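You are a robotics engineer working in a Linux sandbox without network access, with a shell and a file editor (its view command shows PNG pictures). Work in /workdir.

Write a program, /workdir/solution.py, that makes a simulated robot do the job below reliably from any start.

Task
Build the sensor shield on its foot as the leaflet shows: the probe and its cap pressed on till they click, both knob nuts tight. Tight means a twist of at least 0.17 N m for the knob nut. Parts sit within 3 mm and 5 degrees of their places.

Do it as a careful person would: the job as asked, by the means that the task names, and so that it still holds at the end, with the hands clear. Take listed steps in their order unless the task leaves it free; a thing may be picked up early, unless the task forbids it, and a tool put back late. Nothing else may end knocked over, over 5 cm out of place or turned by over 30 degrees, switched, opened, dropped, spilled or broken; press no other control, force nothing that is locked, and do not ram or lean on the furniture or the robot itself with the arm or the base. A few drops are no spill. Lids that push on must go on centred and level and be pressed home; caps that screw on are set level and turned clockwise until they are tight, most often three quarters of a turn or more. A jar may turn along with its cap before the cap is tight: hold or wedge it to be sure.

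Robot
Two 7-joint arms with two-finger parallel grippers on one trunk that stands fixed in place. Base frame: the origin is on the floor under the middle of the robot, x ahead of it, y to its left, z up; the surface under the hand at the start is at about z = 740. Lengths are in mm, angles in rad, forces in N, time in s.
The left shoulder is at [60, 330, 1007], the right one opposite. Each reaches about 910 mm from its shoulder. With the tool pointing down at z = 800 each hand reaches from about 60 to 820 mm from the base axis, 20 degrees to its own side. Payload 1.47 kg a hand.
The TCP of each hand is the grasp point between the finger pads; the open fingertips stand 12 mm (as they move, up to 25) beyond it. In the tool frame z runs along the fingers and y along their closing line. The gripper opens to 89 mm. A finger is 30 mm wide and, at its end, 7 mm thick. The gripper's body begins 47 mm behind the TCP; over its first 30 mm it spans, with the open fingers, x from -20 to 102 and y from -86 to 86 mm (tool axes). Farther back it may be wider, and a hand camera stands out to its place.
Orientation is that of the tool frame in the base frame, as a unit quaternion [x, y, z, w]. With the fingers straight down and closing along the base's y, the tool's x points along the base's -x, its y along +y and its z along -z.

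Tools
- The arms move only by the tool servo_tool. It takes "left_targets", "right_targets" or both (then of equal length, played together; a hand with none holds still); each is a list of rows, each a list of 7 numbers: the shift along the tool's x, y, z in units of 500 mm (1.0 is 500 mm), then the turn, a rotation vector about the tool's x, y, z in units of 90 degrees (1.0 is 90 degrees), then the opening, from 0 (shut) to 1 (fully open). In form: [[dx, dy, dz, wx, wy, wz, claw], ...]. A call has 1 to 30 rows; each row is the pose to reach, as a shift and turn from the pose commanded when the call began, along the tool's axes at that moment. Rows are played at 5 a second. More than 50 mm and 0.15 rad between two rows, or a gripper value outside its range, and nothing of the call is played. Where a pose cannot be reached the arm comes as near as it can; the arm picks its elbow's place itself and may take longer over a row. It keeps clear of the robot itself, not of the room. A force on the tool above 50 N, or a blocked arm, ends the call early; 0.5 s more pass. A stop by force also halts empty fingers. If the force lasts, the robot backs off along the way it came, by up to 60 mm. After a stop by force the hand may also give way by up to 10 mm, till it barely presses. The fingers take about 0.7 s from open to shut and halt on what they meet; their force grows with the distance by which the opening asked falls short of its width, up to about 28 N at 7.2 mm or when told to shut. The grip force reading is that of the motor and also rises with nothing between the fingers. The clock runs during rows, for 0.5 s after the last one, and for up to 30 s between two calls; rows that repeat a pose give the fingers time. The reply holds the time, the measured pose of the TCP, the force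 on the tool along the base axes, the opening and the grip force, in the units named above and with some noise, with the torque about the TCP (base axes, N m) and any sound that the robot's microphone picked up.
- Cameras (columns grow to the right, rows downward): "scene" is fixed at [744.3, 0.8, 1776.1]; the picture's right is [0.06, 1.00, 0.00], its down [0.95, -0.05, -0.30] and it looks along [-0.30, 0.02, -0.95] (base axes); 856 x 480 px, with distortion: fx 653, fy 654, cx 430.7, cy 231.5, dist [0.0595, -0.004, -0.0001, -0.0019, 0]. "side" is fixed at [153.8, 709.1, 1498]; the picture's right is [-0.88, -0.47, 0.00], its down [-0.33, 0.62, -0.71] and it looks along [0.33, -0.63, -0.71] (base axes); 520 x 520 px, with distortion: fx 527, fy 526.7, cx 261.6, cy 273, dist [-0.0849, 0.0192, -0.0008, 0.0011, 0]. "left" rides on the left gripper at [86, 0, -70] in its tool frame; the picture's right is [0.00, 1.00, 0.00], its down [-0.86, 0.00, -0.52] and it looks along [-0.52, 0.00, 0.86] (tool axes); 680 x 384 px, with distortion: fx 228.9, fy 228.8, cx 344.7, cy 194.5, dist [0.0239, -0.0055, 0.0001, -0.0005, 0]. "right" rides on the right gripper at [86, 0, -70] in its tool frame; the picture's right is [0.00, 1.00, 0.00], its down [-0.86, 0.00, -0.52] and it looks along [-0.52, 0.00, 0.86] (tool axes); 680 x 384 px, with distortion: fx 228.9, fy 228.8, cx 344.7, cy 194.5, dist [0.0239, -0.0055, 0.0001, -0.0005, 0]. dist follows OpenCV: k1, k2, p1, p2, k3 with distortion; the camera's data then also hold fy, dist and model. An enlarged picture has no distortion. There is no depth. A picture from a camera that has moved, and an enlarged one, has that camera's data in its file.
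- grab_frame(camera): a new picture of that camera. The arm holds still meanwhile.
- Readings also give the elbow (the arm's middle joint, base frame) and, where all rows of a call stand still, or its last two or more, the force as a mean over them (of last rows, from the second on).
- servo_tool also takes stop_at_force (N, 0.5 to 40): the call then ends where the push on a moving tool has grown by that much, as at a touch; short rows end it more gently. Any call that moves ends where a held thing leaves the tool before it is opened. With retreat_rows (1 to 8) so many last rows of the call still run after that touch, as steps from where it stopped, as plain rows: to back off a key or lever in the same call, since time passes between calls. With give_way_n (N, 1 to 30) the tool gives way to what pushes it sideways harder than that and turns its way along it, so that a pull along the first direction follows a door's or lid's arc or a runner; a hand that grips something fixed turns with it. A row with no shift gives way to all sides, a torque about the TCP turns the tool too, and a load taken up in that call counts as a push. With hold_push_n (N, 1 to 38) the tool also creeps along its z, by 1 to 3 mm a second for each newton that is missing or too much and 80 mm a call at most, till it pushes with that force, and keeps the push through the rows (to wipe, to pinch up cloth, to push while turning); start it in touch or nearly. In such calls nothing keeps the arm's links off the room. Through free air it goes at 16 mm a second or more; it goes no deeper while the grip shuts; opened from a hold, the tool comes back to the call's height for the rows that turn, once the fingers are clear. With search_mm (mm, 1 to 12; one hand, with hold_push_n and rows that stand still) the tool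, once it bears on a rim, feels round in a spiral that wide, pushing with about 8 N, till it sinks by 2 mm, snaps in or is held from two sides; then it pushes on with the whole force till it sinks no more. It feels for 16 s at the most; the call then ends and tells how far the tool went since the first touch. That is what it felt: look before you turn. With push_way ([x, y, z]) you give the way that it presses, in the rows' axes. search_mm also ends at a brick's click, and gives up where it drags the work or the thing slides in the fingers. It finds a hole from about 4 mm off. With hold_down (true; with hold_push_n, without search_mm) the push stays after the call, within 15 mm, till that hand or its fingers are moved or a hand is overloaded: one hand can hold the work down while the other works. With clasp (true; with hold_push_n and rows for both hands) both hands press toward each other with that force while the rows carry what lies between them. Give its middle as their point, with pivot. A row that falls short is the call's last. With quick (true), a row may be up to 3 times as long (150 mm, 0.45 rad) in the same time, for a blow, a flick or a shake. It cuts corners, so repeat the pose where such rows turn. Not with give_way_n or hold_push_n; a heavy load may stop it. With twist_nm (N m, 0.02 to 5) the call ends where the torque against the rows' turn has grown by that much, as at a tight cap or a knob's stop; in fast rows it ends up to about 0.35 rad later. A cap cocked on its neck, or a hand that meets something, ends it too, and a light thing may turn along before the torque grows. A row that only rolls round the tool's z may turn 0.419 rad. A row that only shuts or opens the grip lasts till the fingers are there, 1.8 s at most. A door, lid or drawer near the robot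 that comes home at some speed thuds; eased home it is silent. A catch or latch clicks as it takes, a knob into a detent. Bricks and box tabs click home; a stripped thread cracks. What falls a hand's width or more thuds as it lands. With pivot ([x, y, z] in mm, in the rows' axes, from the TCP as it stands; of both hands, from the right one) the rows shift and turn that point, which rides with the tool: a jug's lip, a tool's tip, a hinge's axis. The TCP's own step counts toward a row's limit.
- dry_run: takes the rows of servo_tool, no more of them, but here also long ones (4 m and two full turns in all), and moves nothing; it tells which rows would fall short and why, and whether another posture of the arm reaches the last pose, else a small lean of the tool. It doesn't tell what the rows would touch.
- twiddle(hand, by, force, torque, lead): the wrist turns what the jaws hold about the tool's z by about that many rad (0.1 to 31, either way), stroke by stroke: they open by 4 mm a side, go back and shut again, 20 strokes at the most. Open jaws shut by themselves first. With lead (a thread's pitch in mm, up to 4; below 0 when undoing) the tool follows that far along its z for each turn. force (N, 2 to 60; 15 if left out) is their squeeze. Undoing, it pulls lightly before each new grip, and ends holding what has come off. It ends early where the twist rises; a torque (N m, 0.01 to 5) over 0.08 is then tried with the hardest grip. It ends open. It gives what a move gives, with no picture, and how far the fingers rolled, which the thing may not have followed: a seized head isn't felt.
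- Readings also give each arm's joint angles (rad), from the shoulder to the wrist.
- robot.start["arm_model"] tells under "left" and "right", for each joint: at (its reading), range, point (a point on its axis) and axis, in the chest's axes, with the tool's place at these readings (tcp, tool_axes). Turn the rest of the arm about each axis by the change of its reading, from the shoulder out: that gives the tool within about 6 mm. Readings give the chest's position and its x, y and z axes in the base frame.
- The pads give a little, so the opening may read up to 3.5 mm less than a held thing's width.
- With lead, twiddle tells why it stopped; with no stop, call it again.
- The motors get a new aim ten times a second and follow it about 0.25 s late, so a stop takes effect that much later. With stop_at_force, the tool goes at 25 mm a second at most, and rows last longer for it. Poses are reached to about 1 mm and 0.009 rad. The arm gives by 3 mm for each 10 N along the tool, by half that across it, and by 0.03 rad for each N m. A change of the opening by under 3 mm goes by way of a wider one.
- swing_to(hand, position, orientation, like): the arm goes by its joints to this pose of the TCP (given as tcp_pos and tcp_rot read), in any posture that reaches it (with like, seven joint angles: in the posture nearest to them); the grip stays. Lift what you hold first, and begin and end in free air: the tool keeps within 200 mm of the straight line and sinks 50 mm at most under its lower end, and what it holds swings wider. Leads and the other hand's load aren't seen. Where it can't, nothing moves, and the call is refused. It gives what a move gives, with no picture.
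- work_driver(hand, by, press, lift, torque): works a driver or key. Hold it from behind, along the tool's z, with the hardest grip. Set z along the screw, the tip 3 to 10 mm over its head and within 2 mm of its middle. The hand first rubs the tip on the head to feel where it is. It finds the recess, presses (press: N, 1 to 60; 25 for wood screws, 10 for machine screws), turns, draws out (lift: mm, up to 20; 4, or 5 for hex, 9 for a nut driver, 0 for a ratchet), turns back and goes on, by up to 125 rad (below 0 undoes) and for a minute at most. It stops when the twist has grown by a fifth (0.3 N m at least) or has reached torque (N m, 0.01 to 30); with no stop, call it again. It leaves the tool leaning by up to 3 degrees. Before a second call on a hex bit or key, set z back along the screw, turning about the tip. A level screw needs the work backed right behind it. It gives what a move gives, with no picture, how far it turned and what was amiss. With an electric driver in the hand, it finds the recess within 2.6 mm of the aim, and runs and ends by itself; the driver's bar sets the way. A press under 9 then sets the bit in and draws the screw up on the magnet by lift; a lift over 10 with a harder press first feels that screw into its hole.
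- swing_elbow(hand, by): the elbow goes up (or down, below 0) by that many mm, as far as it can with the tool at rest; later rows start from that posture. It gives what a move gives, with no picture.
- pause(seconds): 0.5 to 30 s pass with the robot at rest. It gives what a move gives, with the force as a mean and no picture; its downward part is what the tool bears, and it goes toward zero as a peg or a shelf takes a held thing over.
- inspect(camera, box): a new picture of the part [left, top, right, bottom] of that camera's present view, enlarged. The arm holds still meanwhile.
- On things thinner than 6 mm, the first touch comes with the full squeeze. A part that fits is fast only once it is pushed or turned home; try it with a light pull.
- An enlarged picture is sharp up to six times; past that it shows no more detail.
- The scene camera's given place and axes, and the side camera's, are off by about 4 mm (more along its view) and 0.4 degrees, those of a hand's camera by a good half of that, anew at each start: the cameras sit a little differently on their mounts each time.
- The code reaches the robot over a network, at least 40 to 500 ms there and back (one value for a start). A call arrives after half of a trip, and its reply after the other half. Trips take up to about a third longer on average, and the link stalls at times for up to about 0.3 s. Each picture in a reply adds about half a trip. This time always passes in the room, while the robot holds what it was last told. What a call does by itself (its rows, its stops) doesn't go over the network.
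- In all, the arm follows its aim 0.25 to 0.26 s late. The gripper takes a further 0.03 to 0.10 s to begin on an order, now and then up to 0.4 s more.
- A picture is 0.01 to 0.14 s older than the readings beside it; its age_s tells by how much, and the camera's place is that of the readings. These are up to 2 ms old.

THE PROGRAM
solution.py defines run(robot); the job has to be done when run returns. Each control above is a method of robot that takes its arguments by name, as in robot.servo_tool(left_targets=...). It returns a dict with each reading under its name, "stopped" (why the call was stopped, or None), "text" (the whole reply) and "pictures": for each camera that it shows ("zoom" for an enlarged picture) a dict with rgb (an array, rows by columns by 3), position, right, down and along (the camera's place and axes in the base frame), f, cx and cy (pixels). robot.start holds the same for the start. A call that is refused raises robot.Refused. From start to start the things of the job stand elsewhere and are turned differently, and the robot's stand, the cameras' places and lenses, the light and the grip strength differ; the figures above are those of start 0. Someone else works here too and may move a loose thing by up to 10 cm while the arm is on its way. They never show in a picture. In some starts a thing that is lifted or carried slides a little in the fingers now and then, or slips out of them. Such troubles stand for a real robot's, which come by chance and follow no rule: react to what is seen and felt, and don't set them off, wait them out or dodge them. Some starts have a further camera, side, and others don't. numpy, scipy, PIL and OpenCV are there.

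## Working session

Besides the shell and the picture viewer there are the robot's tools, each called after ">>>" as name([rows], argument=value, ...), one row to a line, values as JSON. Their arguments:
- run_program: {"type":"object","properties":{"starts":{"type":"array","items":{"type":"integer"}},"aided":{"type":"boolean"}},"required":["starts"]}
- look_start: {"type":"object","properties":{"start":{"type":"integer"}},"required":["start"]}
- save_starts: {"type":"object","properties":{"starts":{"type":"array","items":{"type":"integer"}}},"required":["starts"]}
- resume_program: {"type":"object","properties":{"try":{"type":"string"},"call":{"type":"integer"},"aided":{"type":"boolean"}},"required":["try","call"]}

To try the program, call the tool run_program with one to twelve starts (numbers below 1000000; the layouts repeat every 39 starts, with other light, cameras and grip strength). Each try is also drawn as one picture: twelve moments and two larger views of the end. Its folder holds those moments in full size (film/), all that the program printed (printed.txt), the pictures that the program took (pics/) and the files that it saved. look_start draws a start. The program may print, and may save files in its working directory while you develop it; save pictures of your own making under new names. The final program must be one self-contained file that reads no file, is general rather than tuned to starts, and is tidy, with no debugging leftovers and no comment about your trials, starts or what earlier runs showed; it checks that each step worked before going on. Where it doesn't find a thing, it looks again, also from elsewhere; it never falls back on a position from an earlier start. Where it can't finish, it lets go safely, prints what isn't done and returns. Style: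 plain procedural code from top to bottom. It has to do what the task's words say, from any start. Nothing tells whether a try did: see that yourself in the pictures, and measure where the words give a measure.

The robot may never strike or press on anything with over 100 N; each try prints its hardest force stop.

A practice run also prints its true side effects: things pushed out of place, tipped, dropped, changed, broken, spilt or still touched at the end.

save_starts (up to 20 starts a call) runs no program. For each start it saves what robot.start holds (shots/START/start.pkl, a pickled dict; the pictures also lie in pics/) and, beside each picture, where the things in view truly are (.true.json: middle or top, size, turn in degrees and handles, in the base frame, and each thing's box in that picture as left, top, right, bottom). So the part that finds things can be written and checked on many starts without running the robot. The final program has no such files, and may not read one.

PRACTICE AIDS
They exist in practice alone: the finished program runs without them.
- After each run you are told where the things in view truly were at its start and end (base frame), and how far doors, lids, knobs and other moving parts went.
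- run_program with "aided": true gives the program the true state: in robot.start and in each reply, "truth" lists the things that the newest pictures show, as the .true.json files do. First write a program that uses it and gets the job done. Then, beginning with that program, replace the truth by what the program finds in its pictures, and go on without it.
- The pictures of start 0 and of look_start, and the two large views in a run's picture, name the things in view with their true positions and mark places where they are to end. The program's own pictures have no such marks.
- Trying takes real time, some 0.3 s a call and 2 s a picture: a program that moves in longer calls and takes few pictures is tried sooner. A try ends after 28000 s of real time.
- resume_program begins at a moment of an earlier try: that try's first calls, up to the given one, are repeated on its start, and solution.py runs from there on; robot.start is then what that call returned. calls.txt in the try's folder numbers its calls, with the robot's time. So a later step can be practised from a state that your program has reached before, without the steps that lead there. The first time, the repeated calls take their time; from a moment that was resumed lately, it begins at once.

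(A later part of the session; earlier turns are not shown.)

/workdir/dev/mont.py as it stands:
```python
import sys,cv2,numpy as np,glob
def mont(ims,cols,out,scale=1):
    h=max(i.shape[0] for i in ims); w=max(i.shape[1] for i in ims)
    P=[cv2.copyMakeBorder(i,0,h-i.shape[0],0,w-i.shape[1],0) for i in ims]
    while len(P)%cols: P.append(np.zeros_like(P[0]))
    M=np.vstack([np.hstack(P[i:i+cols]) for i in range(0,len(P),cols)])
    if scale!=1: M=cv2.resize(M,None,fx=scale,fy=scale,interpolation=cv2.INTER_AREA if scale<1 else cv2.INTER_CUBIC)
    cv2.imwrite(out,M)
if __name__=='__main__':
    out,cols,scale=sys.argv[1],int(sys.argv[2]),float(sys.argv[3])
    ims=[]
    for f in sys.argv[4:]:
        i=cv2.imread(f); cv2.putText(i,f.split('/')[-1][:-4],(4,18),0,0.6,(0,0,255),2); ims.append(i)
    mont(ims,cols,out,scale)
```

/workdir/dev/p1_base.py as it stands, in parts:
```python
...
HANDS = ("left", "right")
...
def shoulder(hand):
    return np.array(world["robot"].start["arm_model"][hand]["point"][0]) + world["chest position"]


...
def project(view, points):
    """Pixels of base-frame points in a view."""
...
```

>>> run_program(starts=[4,6,10,14,16,17,19,21,33,34,36,37])

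```text
start 4: the program ran to its end; ended at 19 s after 14 calls; force stops 0; side effects: none; picture: runs/010_start4/film.png
truly, at the start (base frame, mm): shield spacer middle [341.0, 304.0, 748.0], turned 135.0 degrees; shield spacer middle [327.0, 270.0, 746.0], turned 82.0 degrees; louvre ring middle [435.0, 285.0, 763.0], turned -90.0 degrees; shield spacer middle [654.0, 68.0, 759.0], turned 137.0 degrees; shield spacer middle [501.0, -287.0, 748.0], turned -54.0 degrees; louvre ring middle [435.0, 435.0, 763.0], turned -90.0 degrees; shield spacer middle [684.0, -242.0, 748.0], turned 71.0 degrees; shield spacer middle [336.0, 102.0, 748.0], turned -51.0 degrees; louvre ring middle [585.0, 285.0, 763.0], turned -90.0 degrees; shield spacer middle [324.0, -17.0, 748.0], turned -115.0 degrees; shield spacer middle [369.0, -88.0, 759.0], turned -176.0 degrees; louvre ring middle [585.0, 435.0, 763.0], turned -90.0 degrees; shield spacer middle [663.0, -26.0, 759.0], turned -53.0 degrees; shield spacer middle [488.0, -69.0, 759.0], turned 70.0 degrees; shield roof middle [580.0, -50.0, 764.0], turned -90.0 degrees; temperature probe middle [326.0, 412.0, 748.0], turned -89.0 degrees
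truly, at the end (base frame, mm): shield spacer middle [341.0, 304.0, 748.0], turned 135.0 degrees; shield spacer middle [327.0, 270.0, 746.0], turned 82.0 degrees; louvre ring middle [435.0, 285.0, 763.0], turned -90.0 degrees; shield spacer middle [654.0, 68.0, 759.0], turned 137.0 degrees; shield spacer middle [501.0, -287.0, 748.0], turned -54.0 degrees; louvre ring middle [435.0, 435.0, 763.0], turned -90.0 degrees; shield spacer middle [684.0, -242.0, 748.0], turned 71.0 degrees; shield spacer middle [336.0, 102.0, 748.0], turned -51.0 degrees; louvre ring middle [585.0, 285.0, 763.0], turned -90.0 degrees; shield spacer middle [324.0, -17.0, 748.0], turned -115.0 degrees; shield spacer middle [369.0, -88.0, 759.0], turned -176.0 degrees; louvre ring middle [585.0, 435.0, 763.0], turned -90.0 degrees; shield spacer middle [663.0, -26.0, 759.0], turned -53.0 degrees; shield spacer middle [488.0, -69.0, 759.0], turned 70.0 degrees; shield roof middle [580.0, -50.0, 764.0], turned -90.0 degrees; temperature probe middle [326.0, 412.0, 748.0], turned -89.0 degrees

start 6: the program ran to its end; ended at 18 s after 14 calls; force stops 0; side effects: none; picture: runs/010_start6/film.png
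truly, at the start (base frame, mm): shield spacer middle [378.0, -32.0, 759.0], turned 116.0 degrees; shield spacer middle [496.0, 201.0, 759.0], turned -167.0 degrees; louvre ring middle [326.0, 278.0, 763.0], turned 95.0 degrees; shield spacer middle [577.0, 93.0, 759.0], turned 73.0 degrees; shield spacer middle [266.0, 70.0, 746.0], turned -83.0 degrees; louvre ring middle [385.0, 435.0, 763.0], turned -90.0 degrees; shield spacer middle [466.0, -294.0, 748.0], turned -161.0 degrees; shield spacer middle [272.0, 111.0, 748.0], turned 147.0 degrees; louvre ring middle [535.0, 285.0, 763.0], turned -90.0 degrees; shield spacer middle [332.0, -272.0, 759.0], turned 81.0 degrees; shield spacer middle [289.0, -143.0, 746.0], turned 144.0 degrees; louvre ring middle [535.0, 435.0, 763.0], turned -90.0 degrees; shield spacer middle [553.0, -272.0, 759.0], turned -37.0 degrees; shield spacer middle [279.0, -3.0, 748.0], turned -138.0 degrees; shield roof middle [500.0, -36.0, 764.0], turned -4.0 degrees; temperature probe middle [441.0, 301.0, 775.0], turned 21.0 degrees
truly, at the end (base frame, mm): shield spacer middle [378.0, -32.0, 759.0], turned 116.0 degrees; shield spacer middle [496.0, 201.0, 759.0], turned -167.0 degrees; louvre ring middle [326.0, 278.0, 763.0], turned 95.0 degrees; shield spacer middle [577.0, 93.0, 759.0], turned 73.0 degrees; shield spacer middle [266.0, 70.0, 746.0], turned -83.0 degrees; louvre ring middle [385.0, 435.0, 763.0], turned -90.0 degrees; shield spacer middle [466.0, -294.0, 748.0], turned -161.0 degrees; shield spacer middle [272.0, 111.0, 748.0], turned 147.0 degrees; louvre ring middle [535.0, 285.0, 763.0], turned -90.0 degrees; shield spacer middle [332.0, -272.0, 759.0], turned 81.0 degrees; shield spacer middle [289.0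, -143.0, 746.0], turned 144.0 degrees; louvre ring middle [535.0, 435.0, 763.0], turned -90.0 degrees; shield spacer middle [553.0, -272.0, 759.0], turned -37.0 degrees; shield spacer middle [279.0, -3.0, 748.0], turned -138.0 degrees; shield roof middle [500.0, -36.0, 764.0], turned -4.0 degrees; temperature probe middle [441.0, 301.0, 775.0], turned 21.0 degrees

start 10: the program ran to its end; ended at 20 s after 14 calls; force stops 0; side effects: none; picture: runs/010_start10/film.png
truly, at the start (base frame, mm): shield spacer middle [436.0, 34.0, 748.0], turned 127.0 degrees; shield spacer middle [515.0, -145.0, 759.0], turned -172.0 degrees; louvre ring middle [535.0, 185.0, 763.0], turned -90.0 degrees; shield spacer middle [438.0, -8.0, 748.0], turned 97.0 degrees; shield spacer middle [458.0, -191.0, 759.0], turned 2.0 degrees; louvre ring middle [535.0, 335.0, 763.0], turned -90.0 degrees; shield spacer middle [665.0, -406.0, 746.0], turned -9.0 degrees; shield spacer middle [590.0, -146.0, 759.0], turned 44.0 degrees; louvre ring middle [685.0, 185.0, 763.0], turned -90.0 degrees; shield spacer middle [778.0, -259.0, 748.0], turned -38.0 degrees; shield spacer middle [796.0, -293.0, 746.0], turned -91.0 degrees; louvre ring middle [685.0, 335.0, 763.0], turned -90.0 degrees; shield spacer middle [433.0, -95.0, 748.0], turned 115.0 degrees; shield spacer middle [517.0, -184.0, 759.0], turned 49.0 degrees; shield roof middle [680.0, -150.0, 764.0], turned -90.0 degrees; temperature probe middle [593.0, -198.0, 775.0], turned 174.0 degrees
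truly, at the end (base frame, mm): shield spacer middle [436.0, 34.0, 748.0], turned 127.0 degrees; shield spacer middle [515.0, -145.0, 759.0], turned -172.0 degrees; louvre ring middle [535.0, 185.0, 763.0], turned -90.0 degrees; shield spacer middle [438.0, -8.0, 748.0], turned 97.0 degrees; shield spacer middle [458.0, -191.0, 759.0], turned 2.0 degrees; louvre ring middle [535.0, 335.0, 763.0], turned -90.0 degrees; shield spacer middle [665.0, -406.0, 746.0], turned -9.0 degrees; shield spacer middle [590.0, -146.0, 759.0], turned 44.0 degrees; louvre ring middle [685.0, 185.0, 763.0], turned -90.0 degrees; shield spacer middle [778.0, -259.0, 748.0], turned -38.0 degrees; shield spacer middle [796.0, -293.0, 746.0], turned -91.0 degrees; louvre ring middle [685.0, 335.0, 763.0], turned -90.0 degrees; shield spacer middle [433.0, -95.0, 748.0], turned 115.0 degrees; shield spacer middle [517.0, -184.0, 759.0], turned 49.0 degrees; shield roof middle [680.0, -150.0, 764.0], turned -90.0 degrees; temperature probe middle [593.0, -198.0, 775.0], turned 174.0 degrees

start 14: the program ran to its end; ended at 19 s after 14 calls; force stops 0; side effects: none; picture: runs/010_start14/film.png
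truly, at the start (base frame, mm): shield spacer middle [484.0, -94.0, 759.0], turned -48.0 degrees; shield spacer middle [692.0, -148.0, 748.0], turned 16.0 degrees; louvre ring middle [435.0, 285.0, 763.0], turned -90.0 degrees; shield spacer middle [362.0, 187.0, 759.0], turned 45.0 degrees; shield spacer middle [333.0, 54.0, 748.0], turned -168.0 degrees; louvre ring middle [435.0, 435.0, 763.0], turned -90.0 degrees; shield spacer middle [678.0, -8.0, 746.0], turned -88.0 degrees; shield spacer middle [429.0, -241.0, 759.0], turned 80.0 degrees; louvre ring middle [585.0, 285.0, 763.0], turned -90.0 degrees; shield spacer middle [342.0, 132.0, 746.0], turned -93.0 degrees; shield spacer middle [339.0, -188.0, 748.0], turned 177.0 degrees; louvre ring middle [585.0, 435.0, 763.0], turned -90.0 degrees; shield spacer middle [323.0, -148.0, 746.0], turned 72.0 degrees; shield spacer middle [378.0, -300.0, 748.0], turned -90.0 degrees; shield roof middle [580.0, -50.0, 764.0], turned -90.0 degrees; temperature probe middle [325.0, 217.0, 748.0], turned -88.0 degrees
truly, at the end (base frame, mm): shield spacer middle [484.0, -94.0, 759.0], turned -48.0 degrees; shield spacer middle [692.0, -148.0, 748.0], turned 16.0 degrees; louvre ring middle [435.0, 285.0, 763.0], turned -90.0 degrees; shield spacer middle [362.0, 187.0, 759.0], turned 45.0 degrees; shield spacer middle [333.0, 54.0, 748.0], turned -168.0 degrees; louvre ring middle [435.0, 435.0, 763.0], turned -90.0 degrees; shield spacer middle [678.0, -8.0, 746.0], turned -88.0 degrees; shield spacer middle [429.0, -241.0, 759.0], turned 80.0 degrees; louvre ring middle [585.0, 285.0, 763.0], turned -90.0 degrees; shield spacer middle [342.0, 132.0, 746.0], turned -93.0 degrees; shield spacer middle [339.0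, -188.0, 748.0], turned 177.0 degrees; louvre ring middle [585.0, 435.0, 763.0], turned -90.0 degrees; shield spacer middle [323.0, -148.0, 746.0], turned 72.0 degrees; shield spacer middle [378.0, -300.0, 748.0], turned -90.0 degrees; shield roof middle [580.0, -50.0, 764.0], turned -90.0 degrees; temperature probe middle [325.0, 217.0, 748.0], turned -88.0 degrees

start 16: the program ran to its end; ended at 19 s after 14 calls; force stops 0; side effects: none; picture: runs/010_start16/film.png
truly, at the start (base frame, mm): shield spacer middle [389.0, 226.0, 759.0], turned -180.0 degrees; shield spacer middle [615.0, -40.0, 759.0], turned -82.0 degrees; louvre ring middle [385.0, 335.0, 763.0], turned -90.0 degrees; shield spacer middle [282.0, 227.0, 746.0], turned 89.0 degrees; shield spacer middle [286.0, -155.0, 746.0], turned -85.0 degrees; louvre ring middle [385.0, 485.0, 763.0], turned -90.0 degrees; shield spacer middle [290.0, -102.0, 748.0], turned -173.0 degrees; shield spacer middle [566.0, -219.0, 759.0], turned 0.0 degrees; louvre ring middle [535.0, 335.0, 763.0], turned -90.0 degrees; shield spacer middle [646.0, -173.0, 748.0], turned 155.0 degrees; shield spacer middle [329.0, 14.0, 759.0], turned -57.0 degrees; louvre ring middle [535.0, 485.0, 763.0], turned -90.0 degrees; shield spacer middle [413.0, -220.0, 759.0], turned -50.0 degrees; shield spacer middle [408.0, -20.0, 759.0], turned -34.0 degrees; shield roof middle [530.0, 0.0, 764.0], turned -90.0 degrees; temperature probe middle [277.0, 111.0, 764.0], turned 131.0 degrees
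truly, at the end (base frame, mm): shield spacer middle [389.0, 226.0, 759.0], turned -180.0 degrees; shield spacer middle [615.0, -40.0, 759.0], turned -82.0 degrees; louvre ring middle [385.0, 335.0, 763.0], turned -90.0 degrees; shield spacer middle [282.0, 227.0, 746.0], turned 89.0 degrees; shield spacer middle [286.0, -155.0, 746.0], turned -85.0 degrees; louvre ring middle [385.0, 485.0, 763.0], turned -90.0 degrees; shield spacer middle [290.0, -102.0, 748.0], turned -173.0 degrees; shield spacer middle [566.0, -219.0, 759.0], turned 0.0 degrees; louvre ring middle [535.0, 335.0, 763.0], turned -90.0 degrees; shield spacer middle [646.0, -173.0, 748.0], turned 155.0 degrees; shield spacer middle [329.0, 14.0, 759.0], turned -57.0 degrees; louvre ring middle [535.0, 485.0, 763.0], turned -90.0 degrees; shield spacer middle [413.0, -220.0, 759.0], turned -50.0 degrees; shield spacer middle [408.0, -20.0, 759.0], turned -34.0 degrees; shield roof middle [530.0, 0.0, 764.0], turned -90.0 degrees; temperature probe middle [277.0, 111.0, 764.0], turned 131.0 degrees

start 17: the program ran to its end; ended at 16 s after 14 calls; force stops 0; side effects: none; picture: runs/010_start17/film.png
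truly, at the start (base frame, mm): shield spacer middle [391.0, -299.0, 748.0], turned -103.0 degrees; shield spacer middle [427.0, 11.0, 759.0], turned -33.0 degrees; louvre ring middle [324.0, 249.0, 763.0], turned -117.0 degrees; shield spacer middle [321.0, -295.0, 748.0], turned 53.0 degrees; shield spacer middle [635.0, -219.0, 746.0], turned -89.0 degrees; louvre ring middle [385.0, 435.0, 763.0], turned -90.0 degrees; shield spacer middle [285.0, -198.0, 746.0], turned 82.0 degrees; shield spacer middle [383.0, 149.0, 759.0], turned -105.0 degrees; louvre ring middle [535.0, 285.0, 763.0], turned -90.0 degrees; shield spacer middle [279.0, 119.0, 746.0], turned -90.0 degrees; shield spacer middle [286.0, -23.0, 746.0], turned 89.0 degrees; louvre ring middle [535.0, 435.0, 763.0], turned -90.0 degrees; shield spacer middle [291.0, 39.0, 746.0], turned 86.0 degrees; shield spacer middle [289.0, -54.0, 748.0], turned 167.0 degrees; shield roof middle [561.0, -43.0, 764.0], turned 178.0 degrees; temperature probe middle [282.0, 72.0, 764.0], turned 18.0 degrees
truly, at the end (base frame, mm): shield spacer middle [391.0, -299.0, 748.0], turned -103.0 degrees; shield spacer middle [427.0, 11.0, 759.0], turned -33.0 degrees; louvre ring middle [324.0, 249.0, 763.0], turned -117.0 degrees; shield spacer middle [321.0, -295.0, 748.0], turned 53.0 degrees; shield spacer middle [635.0, -219.0, 746.0], turned -89.0 degrees; louvre ring middle [385.0, 435.0, 763.0], turned -90.0 degrees; shield spacer middle [285.0, -198.0, 746.0], turned 82.0 degrees; shield spacer middle [383.0, 149.0, 759.0], turned -105.0 degrees; louvre ring middle [535.0, 285.0, 763.0], turned -90.0 degrees; shield spacer middle [279.0, 119.0, 746.0], turned -90.0 degrees; shield spacer middle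 [286.0, -23.0, 746.0], turned 89.0 degrees; louvre ring middle [535.0, 435.0, 763.0], turned -90.0 degrees; shield spacer middle [291.0, 39.0, 746.0], turned 86.0 degrees; shield spacer middle [289.0, -54.0, 748.0], turned 167.0 degrees; shield roof middle [561.0, -43.0, 764.0], turned 178.0 degrees; temperature probe middle [282.0, 72.0, 764.0], turned 18.0 degrees

start 19: the program ran to its end; ended at 19 s after 14 calls; force stops 0; side effects: none; picture: runs/010_start19/film.png
truly, at the start (base frame, mm): shield spacer middle [583.0, -80.0, 746.0], turned 89.0 degrees; shield spacer middle [409.0, -236.0, 759.0], turned 75.0 degrees; louvre ring middle [299.0, 278.0, 763.0], turned 169.0 degrees; shield spacer middle [334.0, -26.0, 759.0], turned 148.0 degrees; shield spacer middle [224.0, 133.0, 746.0], turned 80.0 degrees; louvre ring middle [335.0, 435.0, 763.0], turned -90.0 degrees; shield spacer middle [562.0, -20.0, 759.0], turned -70.0 degrees; shield spacer middle [242.0, -122.0, 746.0], turned 89.0 degrees; louvre ring middle [485.0, 285.0, 763.0], turned -90.0 degrees; shield spacer middle [342.0, -266.0, 759.0], turned -72.0 degrees; shield spacer middle [230.0, 0.0, 748.0], turned 60.0 degrees; louvre ring middle [485.0, 435.0, 763.0], turned -90.0 degrees; shield spacer middle [260.0, -301.0, 748.0], turned 44.0 degrees; shield spacer middle [408.0, -291.0, 748.0], turned -124.0 degrees; shield roof middle [480.0, -50.0, 764.0], turned -90.0 degrees; temperature probe middle [226.0, 73.0, 748.0], turned -90.0 degrees
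truly, at the end (base frame, mm): shield spacer middle [583.0, -80.0, 746.0], turned 89.0 degrees; shield spacer middle [409.0, -236.0, 759.0], turned 75.0 degrees; louvre ring middle [299.0, 278.0, 763.0], turned 169.0 degrees; shield spacer middle [334.0, -26.0, 759.0], turned 148.0 degrees; shield spacer middle [224.0, 133.0, 746.0], turned 80.0 degrees; louvre ring middle [335.0, 435.0, 763.0], turned -90.0 degrees; shield spacer middle [562.0, -20.0, 759.0], turned -70.0 degrees; shield spacer middle [242.0, -122.0, 746.0], turned 89.0 degrees; louvre ring middle [485.0, 285.0, 763.0], turned -90.0 degrees; shield spacer middle [342.0, -266.0, 759.0], turned -72.0 degrees; shield spacer middle [230.0, 0.0, 748.0], turned 60.0 degrees; louvre ring middle [485.0, 435.0, 763.0], turned -90.0 degrees; shield spacer middle [260.0, -301.0, 748.0], turned 44.0 degrees; shield spacer middle [408.0, -291.0, 748.0], turned -124.0 degrees; shield roof middle [480.0, -50.0, 764.0], turned -90.0 degrees; temperature probe middle [226.0, 73.0, 748.0], turned -90.0 degrees

start 21: the program ran to its end; ended at 22 s after 14 calls; force stops 0; side effects: none; picture: runs/010_start21/film.png
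truly, at the start (base frame, mm): shield spacer middle [445.0, -446.0, 748.0], turned 124.0 degrees; shield spacer middle [421.0, -215.0, 759.0], turned -120.0 degrees; louvre ring middle [378.0, 112.0, 763.0], turned 179.0 degrees; shield spacer middle [281.0, -33.0, 748.0], turned -165.0 degrees; shield spacer middle [611.0, -15.0, 759.0], turned -151.0 degrees; louvre ring middle [385.0, 285.0, 763.0], turned -90.0 degrees; shield spacer middle [363.0, -195.0, 759.0], turned 104.0 degrees; shield spacer middle [333.0, 23.0, 759.0], turned -129.0 degrees; louvre ring middle [535.0, 135.0, 763.0], turned -90.0 degrees; shield spacer middle [395.0, -43.0, 759.0], turned -31.0 degrees; shield spacer middle [360.0, -424.0, 759.0], turned -74.0 degrees; louvre ring middle [535.0, 285.0, 763.0], turned -90.0 degrees; shield spacer middle [398.0, -96.0, 759.0], turned 10.0 degrees; shield spacer middle [310.0, -439.0, 748.0], turned 86.0 degrees; shield roof middle [520.0, -172.0, 764.0], turned -180.0 degrees; temperature probe middle [308.0, -235.0, 775.0], turned 104.0 degrees
truly, at the end (base frame, mm): shield spacer middle [445.0, -446.0, 748.0], turned 124.0 degrees; shield spacer middle [421.0, -215.0, 759.0], turned -120.0 degrees; louvre ring middle [378.0, 112.0, 763.0], turned 179.0 degrees; shield spacer middle [281.0, -33.0, 748.0], turned -165.0 degrees; shield spacer middle [611.0, -15.0, 759.0], turned -151.0 degrees; louvre ring middle [385.0, 285.0, 763.0], turned -90.0 degrees; shield spacer middle [363.0, -195.0, 759.0], turned 104.0 degrees; shield spacer middle [333.0, 23.0, 759.0], turned -129.0 degrees; louvre ring middle [535.0, 135.0, 763.0], turned -90.0 degrees; shield spacer middle [395.0, -43.0, 759.0], turned -31.0 degrees; shield spacer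 middle [360.0, -424.0, 759.0], turned -74.0 degrees; louvre ring middle [535.0, 285.0, 763.0], turned -90.0 degrees; shield spacer middle [398.0, -96.0, 759.0], turned 10.0 degrees; shield spacer middle [310.0, -439.0, 748.0], turned 86.0 degrees; shield roof middle [520.0, -172.0, 764.0], turned -180.0 degrees; temperature probe middle [308.0, -235.0, 775.0], turned 104.0 degrees

start 33: the program ran to its end; ended at 19 s after 14 calls; force stops 0; side effects: none; picture: runs/010_start33/film.png
truly, at the start (base frame, mm): shield spacer middle [298.0, -392.0, 748.0], turned 19.0 degrees; shield spacer middle [543.0, -22.0, 759.0], turned 161.0 degrees; louvre ring middle [346.0, 174.0, 763.0], turned 100.0 degrees; shield spacer middle [326.0, -190.0, 759.0], turned -52.0 degrees; shield spacer middle [523.0, -368.0, 759.0], turned 175.0 degrees; louvre ring middle [335.0, 335.0, 763.0], turned -90.0 degrees; shield spacer middle [227.0, -274.0, 746.0], turned -82.0 degrees; shield spacer middle [333.0, 59.0, 759.0], turned -155.0 degrees; louvre ring middle [485.0, 185.0, 763.0], turned -90.0 degrees; shield spacer middle [234.0, -342.0, 748.0], turned 147.0 degrees; shield spacer middle [356.0, -93.0, 759.0], turned -19.0 degrees; louvre ring middle [485.0, 335.0, 763.0], turned -90.0 degrees; shield spacer middle [233.0, -180.0, 748.0], turned 150.0 degrees; shield spacer middle [225.0, -236.0, 746.0], turned 87.0 degrees; shield roof middle [456.0, -124.0, 764.0], turned -104.0 degrees; temperature probe middle [231.0, -4.0, 764.0], turned 96.0 degrees
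truly, at the end (base frame, mm): shield spacer middle [298.0, -392.0, 748.0], turned 19.0 degrees; shield spacer middle [543.0, -22.0, 759.0], turned 161.0 degrees; louvre ring middle [346.0, 174.0, 763.0], turned 100.0 degrees; shield spacer middle [326.0, -190.0, 759.0], turned -52.0 degrees; shield spacer middle [523.0, -368.0, 759.0], turned 175.0 degrees; louvre ring middle [335.0, 335.0, 763.0], turned -90.0 degrees; shield spacer middle [227.0, -274.0, 746.0], turned -82.0 degrees; shield spacer middle [333.0, 59.0, 759.0], turned -155.0 degrees; louvre ring middle [485.0, 185.0, 763.0], turned -90.0 degrees; shield spacer middle [234.0, -342.0, 748.0], turned 147.0 degrees; shield spacer middle [356.0, -93.0, 759.0], turned -19.0 degrees; louvre ring middle [485.0, 335.0, 763.0], turned -90.0 degrees; shield spacer middle [233.0, -180.0, 748.0], turned 150.0 degrees; shield spacer middle [225.0, -236.0, 746.0], turned 87.0 degrees; shield roof middle [456.0, -124.0, 764.0], turned -104.0 degrees; temperature probe middle [231.0, -4.0, 764.0], turned 96.0 degrees

start 34: the program ran to its end; ended at 23 s after 14 calls; force stops 0; side effects: none; picture: runs/010_start34/film.png
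truly, at the start (base frame, mm): shield spacer middle [329.0, -83.0, 748.0], turned -51.0 degrees; shield spacer middle [325.0, 143.0, 748.0], turned 133.0 degrees; louvre ring middle [435.0, 235.0, 763.0], turned -90.0 degrees; shield spacer middle [413.0, -55.0, 759.0], turned -61.0 degrees; shield spacer middle [682.0, -77.0, 746.0], turned -88.0 degrees; louvre ring middle [435.0, 385.0, 763.0], turned -90.0 degrees; shield spacer middle [336.0, 5.0, 746.0], turned -93.0 degrees; shield spacer middle [332.0, 41.0, 748.0], turned -129.0 degrees; louvre ring middle [564.0, 237.0, 763.0], turned 180.0 degrees; shield spacer middle [562.0, -15.0, 759.0], turned 120.0 degrees; shield spacer middle [385.0, -339.0, 746.0], turned 176.0 degrees; louvre ring middle [585.0, 385.0, 763.0], turned -90.0 degrees; shield spacer middle [534.0, -352.0, 746.0], turned -132.0 degrees; shield spacer middle [325.0, -255.0, 746.0], turned 84.0 degrees; shield roof middle [580.0, -100.0, 764.0], turned -90.0 degrees; temperature probe middle [621.0, 64.0, 775.0], turned 29.0 degrees
truly, at the end (base frame, mm): shield spacer middle [329.0, -83.0, 748.0], turned -51.0 degrees; shield spacer middle [325.0, 143.0, 748.0], turned 133.0 degrees; louvre ring middle [435.0, 235.0, 763.0], turned -90.0 degrees; shield spacer middle [413.0, -55.0, 759.0], turned -61.0 degrees; shield spacer middle [682.0, -77.0, 746.0], turned -88.0 degrees; louvre ring middle [435.0, 385.0, 763.0], turned -90.0 degrees; shield spacer middle [336.0, 5.0, 746.0], turned -93.0 degrees; shield spacer middle [332.0, 41.0, 748.0], turned -129.0 degrees; louvre ring middle [564.0, 237.0, 763.0], turned 180.0 degrees; shield spacer middle [562.0, -15.0, 759.0], turned 120.0 degrees; shield spacer middle [385.0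, -339.0, 746.0], turned 176.0 degrees; louvre ring middle [585.0, 385.0, 763.0], turned -90.0 degrees; shield spacer middle [534.0, -352.0, 746.0], turned -132.0 degrees; shield spacer middle [325.0, -255.0, 746.0], turned 84.0 degrees; shield roof middle [580.0, -100.0, 764.0], turned -90.0 degrees; temperature probe middle [621.0, 64.0, 775.0], turned 29.0 degrees

start 36: the program ran to its end; ended at 21 s after 14 calls; force stops 0; side effects: none; picture: runs/010_start36/film.png
truly, at the start (base frame, mm): shield spacer middle [330.0, -101.0, 748.0], turned 14.0 degrees; shield spacer middle [499.0, -239.0, 748.0], turned -113.0 degrees; louvre ring middle [435.0, 335.0, 763.0], turned -90.0 degrees; shield spacer middle [332.0, 151.0, 748.0], turned -178.0 degrees; shield spacer middle [442.0, 93.0, 759.0], turned 142.0 degrees; louvre ring middle [435.0, 485.0, 763.0], turned -90.0 degrees; shield spacer middle [483.0, 65.0, 759.0], turned -152.0 degrees; shield spacer middle [642.0, 229.0, 759.0], turned 154.0 degrees; louvre ring middle [585.0, 335.0, 763.0], turned -90.0 degrees; shield spacer middle [692.0, -161.0, 748.0], turned -180.0 degrees; shield spacer middle [509.0, -168.0, 759.0], turned 100.0 degrees; louvre ring middle [585.0, 485.0, 763.0], turned -90.0 degrees; shield spacer middle [353.0, -238.0, 746.0], turned 86.0 degrees; shield spacer middle [450.0, -239.0, 746.0], turned 180.0 degrees; shield roof middle [580.0, 0.0, 764.0], turned -90.0 degrees; temperature probe middle [491.0, 9.0, 775.0], turned 89.0 degrees
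truly, at the end (base frame, mm): shield spacer middle [330.0, -101.0, 748.0], turned 14.0 degrees; shield spacer middle [499.0, -239.0, 748.0], turned -113.0 degrees; louvre ring middle [435.0, 335.0, 763.0], turned -90.0 degrees; shield spacer middle [332.0, 151.0, 748.0], turned -178.0 degrees; shield spacer middle [442.0, 93.0, 759.0], turned 142.0 degrees; louvre ring middle [435.0, 485.0, 763.0], turned -90.0 degrees; shield spacer middle [483.0, 65.0, 759.0], turned -152.0 degrees; shield spacer middle [642.0, 229.0, 759.0], turned 154.0 degrees; louvre ring middle [585.0, 335.0, 763.0], turned -90.0 degrees; shield spacer middle [692.0, -161.0, 748.0], turned -180.0 degrees; shield spacer middle [509.0, -168.0, 759.0], turned 100.0 degrees; louvre ring middle [585.0, 485.0, 763.0], turned -90.0 degrees; shield spacer middle [353.0, -238.0, 746.0], turned 86.0 degrees; shield spacer middle [450.0, -239.0, 746.0], turned 180.0 degrees; shield roof middle [580.0, 0.0, 764.0], turned -90.0 degrees; temperature probe middle [491.0, 9.0, 775.0], turned 89.0 degrees

start 37: the program ran to its end; ended at 24 s after 14 calls; force stops 0; side effects: none; picture: runs/010_start37/film.png
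truly, at the start (base frame, mm): shield spacer middle [759.0, 117.0, 759.0], turned 35.0 degrees; shield spacer middle [725.0, -218.0, 759.0], turned 51.0 degrees; louvre ring middle [535.0, 335.0, 763.0], turned -90.0 degrees; shield spacer middle [504.0, 228.0, 759.0], turned -14.0 degrees; shield spacer middle [711.0, 252.0, 759.0], turned 97.0 degrees; louvre ring middle [535.0, 485.0, 763.0], turned -90.0 degrees; shield spacer middle [589.0, -239.0, 748.0], turned -55.0 degrees; shield spacer middle [439.0, -155.0, 748.0], turned 124.0 degrees; louvre ring middle [685.0, 335.0, 763.0], turned -90.0 degrees; shield spacer middle [590.0, 57.0, 759.0], turned -97.0 degrees; shield spacer middle [538.0, 137.0, 759.0], turned -152.0 degrees; louvre ring middle [685.0, 485.0, 763.0], turned -90.0 degrees; shield spacer middle [533.0, 56.0, 759.0], turned -19.0 degrees; shield spacer middle [439.0, 69.0, 748.0], turned 157.0 degrees; shield roof middle [680.0, 0.0, 764.0], turned -90.0 degrees; temperature probe middle [531.0, 14.0, 775.0], turned -123.0 degrees
truly, at the end (base frame, mm): shield spacer middle [759.0, 117.0, 759.0], turned 35.0 degrees; shield spacer middle [725.0, -218.0, 759.0], turned 51.0 degrees; louvre ring middle [535.0, 335.0, 763.0], turned -90.0 degrees; shield spacer middle [504.0, 228.0, 759.0], turned -14.0 degrees; shield spacer middle [711.0, 252.0, 759.0], turned 97.0 degrees; louvre ring middle [535.0, 485.0, 763.0], turned -90.0 degrees; shield spacer middle [589.0, -239.0, 748.0], turned -55.0 degrees; shield spacer middle [439.0, -155.0, 748.0], turned 124.0 degrees; louvre ring middle [685.0, 335.0, 763.0], turned -90.0 degrees; shield spacer middle [590.0, 57.0, 759.0], turned -97.0 degrees; shield spacer middle [538.0,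 137.0, 759.0], turned -152.0 degrees; louvre ring middle [685.0, 485.0, 763.0], turned -90.0 degrees; shield spacer middle [533.0, 56.0, 759.0], turned -19.0 degrees; shield spacer middle [439.0, 69.0, 748.0], turned 157.0 degrees; shield roof middle [680.0, 0.0, 764.0], turned -90.0 degrees; temperature probe middle [531.0, 14.0, 775.0], turned -123.0 degrees
```

```bash
cd /workdir; tail -qn1 runs/010*/o.txt | tr '\n' ' '; python3 dev/mont.py pics/a.png 3 0.85 runs/010_start17/pics/*zoom.png runs/010_start33/pics/*zoom.png
```

```text
real 22.26718521118164 real 22.1744065284729 real 23.24909210205078 real 20.104743003845215 real 23.853667497634888 real 25.8821017742157 real 23.85467791557312 real 26.8827006816864 real 23.579418182373047 real 25.80762028694153 real 21.84988260269165 real 23.085932731628418 
```

View /workdir/pics/a.png

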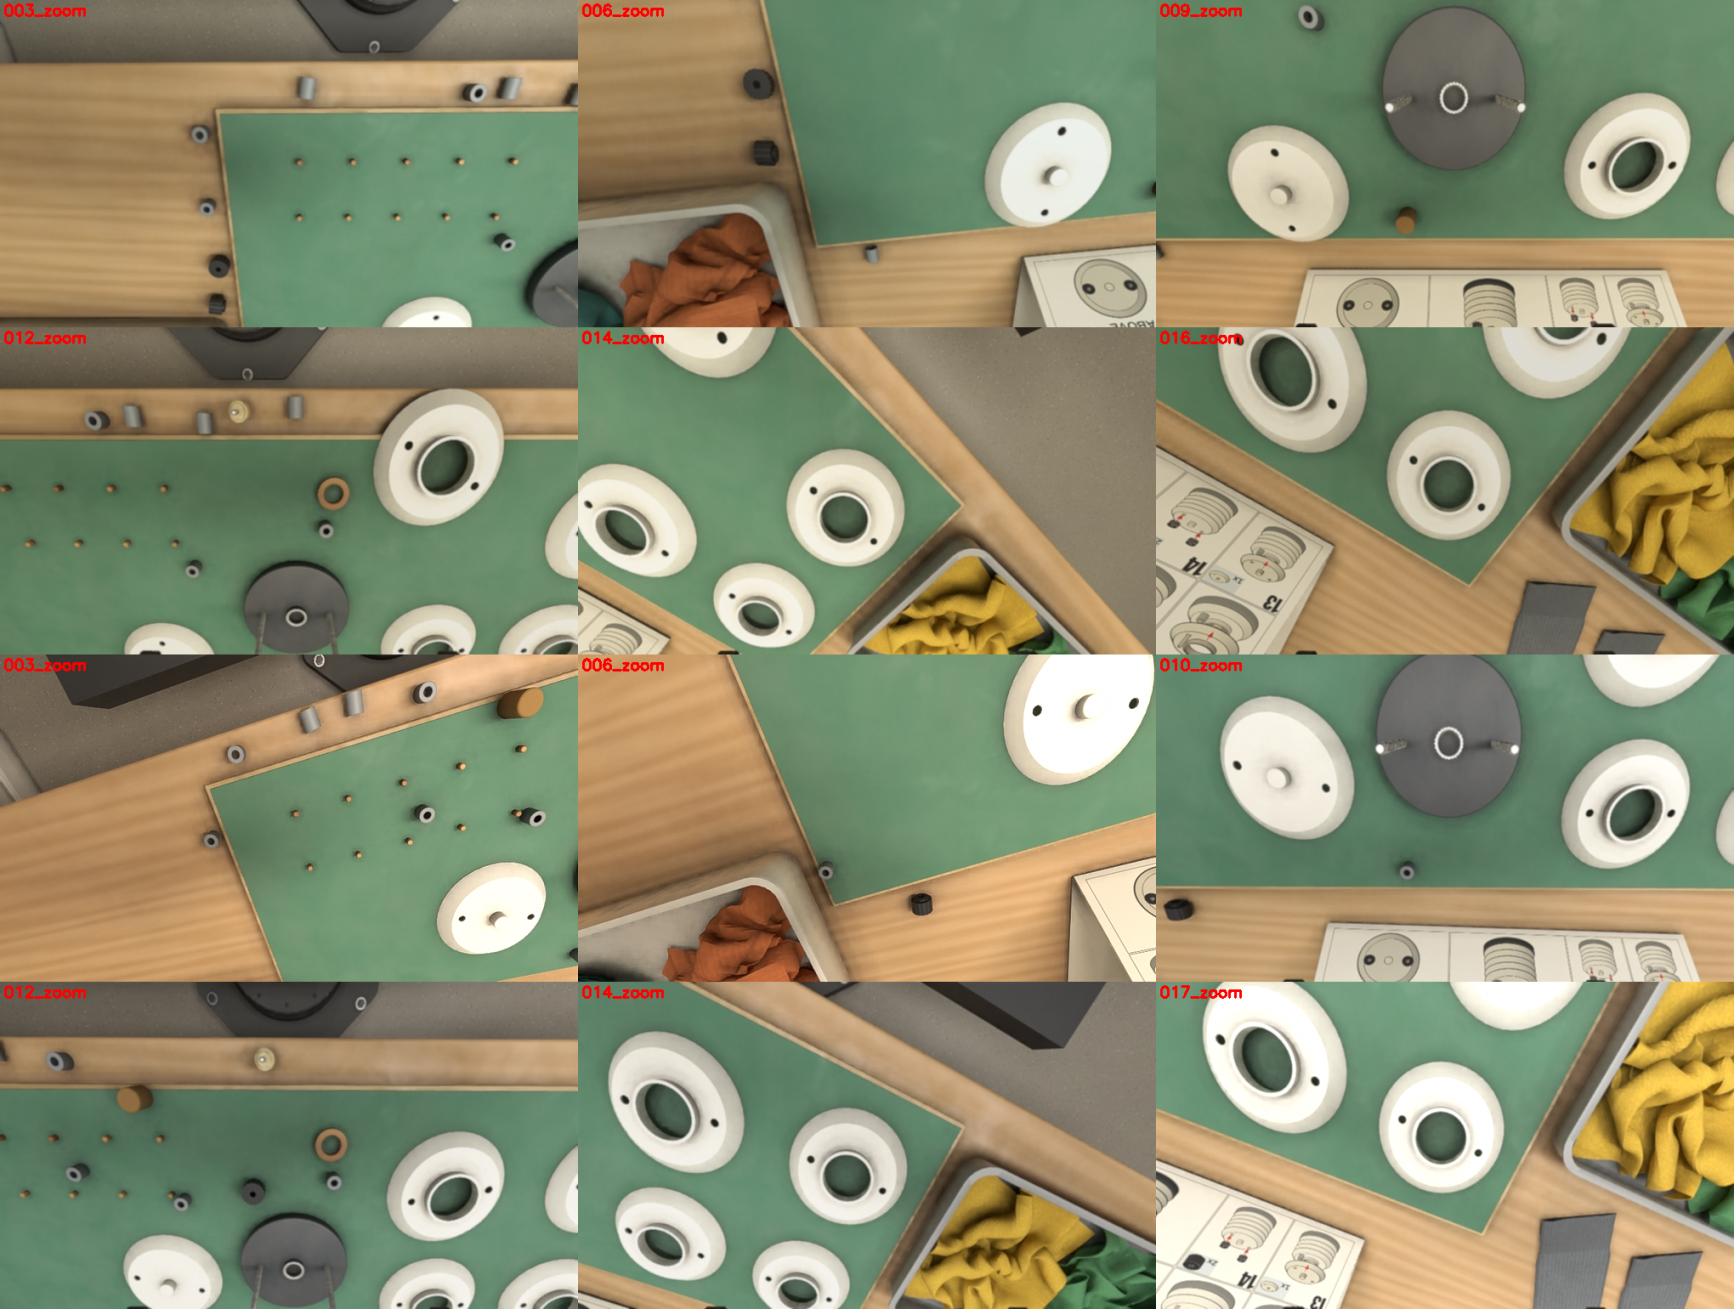

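```bash
cd /workdir
cat > dev/col.py <<'E'
import pickle,glob,json,sys
exec(open('dev/p1_base.py').read())
np.set_printoptions(suppress=True,precision=2,linewidth=170)
def truth(s):
    T={}
    for f in glob.glob(f'shots/{s%39}/pics/*.true.json'):
        for t in json.load(open(f))['things']: T[(t['name'],tuple(t['centre']))]=t
    return list(T.values())
def feat(c): 
    l=np.log(c); return np.stack([l[...,0]-l[...,1],l[...,2]-l[...,1],l.mean(-1)],-1)
if __name__=='__main__':
  for d in sorted(glob.glob('runs/010*')):
    s=int(d.split('start')[1]);V=pickle.load(open(d+'/views.pkl','rb'));T=truth(s)
    o=np.array(max([t['centre'] for t in T if t['name']=='louvre ring'],key=lambda c:c[0]+c[1]))-[585,385,763]
    for h in HANDS:
        vs=[v for v in V if v['hand']==h];px=np.concatenate([v['rgb'].reshape(-1,3) for v in vs]).astype(float)+4
        g=np.median(px[(px[:,1]>1.12*px[:,0])&(px[:,1]>1.05*px[:,2])],0)
        def at(P):
            out=[]
            for v in vs:
                im=cv2.blur(v['rgb'],(3,3))+4.
                for p in P:
                    u=project(v,np.array(p,float))
                    if 3<u[0]<676 and 3<u[1]<380: out.append(im[int(u[1]),int(u[0])]/g)
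            return np.median(feat(np.array(out)),0) if out else np.zeros(3)*np.nan
        print(s,h[0],g.round(),'wood',at([o+[330,y,740] for y in range(-300,400,37)]),'spacer',at([np.array(t['centre'])+[a,b,7] for t in T if 'spacer' in t['name'] for a,b in((5,0),(-5,0),(0,5),(0,-5))]),'probe',at([t['centre'] for t in T if 'probe' in t['name']]),'foot',at([o+[530+a,70,767] for a in(-30,30)]),'white',at([np.array(t['centre'])+[a,a,1] for t in T if 'ring' in t['name'] or 'roof' in t['name'] for a in(25,-25)]))
E
python3 dev/col.py | cut -c1-200
```

```text
10 l [ 93. 130. 104.] wood [ 0.51 -0.08  0.27] spacer [0.3  0.18 0.13] probe [ 0.4  -0.05  0.49] foot [ 0.31  0.2  -0.16] white [0.33 0.17 0.77]
10 r [107. 144. 114.] wood [ 0.48 -0.03  0.4 ] spacer [0.3  0.2  0.21] probe [ 0.4  -0.04  0.49] foot [nan nan nan] white [0.3  0.2  0.75]
14 l [ 84. 114.  90.] wood [ 0.5  -0.07  0.24] spacer [ 0.3   0.17 -0.08] probe [ 0.41 -0.07  0.44] foot [ 0.3   0.2  -0.11] white [0.33 0.16 0.8 ]
14 r [ 97. 131. 102.] wood [ 0.49 -0.05  0.22] spacer [0.3  0.2  0.14] probe [nan nan nan] foot [nan nan nan] white [0.3  0.17 0.84]
16 l [ 90. 128. 106.] wood [ 0.51 -0.07  0.23] spacer [ 0.27  0.17 -0.25] probe [ 0.41 -0.05  0.44] foot [ 0.31  0.21 -0.05] white [0.35 0.16 0.75]
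16 r [111. 150. 122.] wood [ 0.48 -0.04  0.38] spacer [ 0.3   0.15 -0.04] probe [nan nan nan] foot [nan nan nan] white [0.3  0.16 0.7 ]
17 l [ 98. 131.  98.] wood [ 0.51 -0.06  0.29] spacer [0.3  0.2  0.14] probe [0.4  0.01 0.18] foot [ 0.32  0.21 -0.13] white [0.32 0.2  0.74]
17 r [106. 145. 114.] wood [ 0.48 -0.04  0.33] spacer [0.3  0.19 0.18] probe [nan nan nan] foot [nan nan nan] white [0.3  0.21 0.69]
19 l [ 97. 139. 118.] wood [ 0.51 -0.07  0.26] spacer [0.31 0.18 0.1 ] probe [ 0.43 -0.09  0.32] foot [ 0.31  0.19 -0.02] white [0.34 0.15 0.75]
19 r [ 96. 140. 124.] wood [ 0.47 -0.04  0.31] spacer [0.3  0.17 0.21] probe [nan nan nan] foot [nan nan nan] white [0.33 0.15 0.74]
21 l [ 93. 135. 116.] wood [ 0.51 -0.07  0.39] spacer [nan nan nan] probe [nan nan nan] foot [nan nan nan] white [0.35 0.14 0.71]
21 r [ 93. 138. 121.] wood [ 0.51 -0.07  0.3 ] spacer [ 0.28  0.17 -0.14] probe [ 0.43 -0.08  0.25] foot [ 0.31  0.2  -0.1 ] white [0.37 0.15 0.76]
33 l [ 99. 135. 109.] wood [ 0.5  -0.07  0.25] spacer [0.29 0.19 0.01] probe [ 0.4  -0.02  0.3 ] foot [ 0.31  0.2  -0.11] white [0.32 0.18 0.76]
33 r [120. 155. 119.] wood [ 0.47 -0.    0.17] spacer [ 0.3   0.17 -0.25] probe [nan nan nan] foot [nan nan nan] white [0.26 0.25 0.68]
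34 l [ 89. 123.  99.] wood [ 0.49 -0.07  0.31] spacer [0.3  0.2  0.22] probe [ 0.4  -0.08  0.27] foot [ 0.3   0.2  -0.09] white [0.33 0.16 0.83]
34 r [ 94. 126. 100.] wood [ 0.49 -0.04  0.33] spacer [0.31 0.18 0.08] probe [nan nan nan] foot [nan nan nan] white [0.34 0.17 0.79]
36 l [104. 141. 115.] wood [ 0.49 -0.06  0.28] spacer [ 0.28  0.17 -0.05] probe [ 0.39 -0.09  0.29] foot [ 0.3   0.19 -0.08] white [0.3  0.18 0.77]
36 r [101. 141. 117.] wood [ 0.49 -0.05  0.29] spacer [ 0.3   0.18 -0.08] probe [ 0.41 -0.13  0.04] foot [ 0.34  0.18 -0.15] white [0.33 0.18 0.77]
37 l [103. 135. 107.] wood [ 0.49 -0.07  0.3 ] spacer [0.28 0.19 0.28] probe [ 0.4  -0.04  0.45] foot [ 0.32  0.2  -0.09] white [0.32 0.17 0.74]
37 r [111. 145. 115.] wood [ 0.48 -0.03  0.32] spacer [0.29 0.18 0.13] probe [ 0.4  -0.06  0.28] foot [ 0.32  0.2  -0.18] white [0.29 0.2  0.71]
4 l [ 93. 124. 101.] wood [ 0.5  -0.08  0.29] spacer [0.3  0.18 0.21] probe [ 0.39 -0.05  0.6 ] foot [ 0.32  0.2  -0.09] white [0.32 0.15 0.76]
4 r [ 97. 134. 112.] wood [ 0.49 -0.04  0.37] spacer [0.3  0.19 0.11] probe [nan nan nan] foot [nan nan nan] white [0.32 0.17 0.75]
6 l [104. 144. 118.] wood [ 0.5  -0.07  0.25] spacer [0.29 0.19 0.14] probe [ 0.41 -0.2  -0.03] foot [ 0.3   0.19 -0.12] white [0.33 0.16 0.74]
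6 r [106. 153. 127.] wood [ 0.48 -0.02  0.32] spacer [0.31 0.19 0.13] probe [nan nan nan] foot [nan nan nan] white [0.37 0.19 0.71]
```

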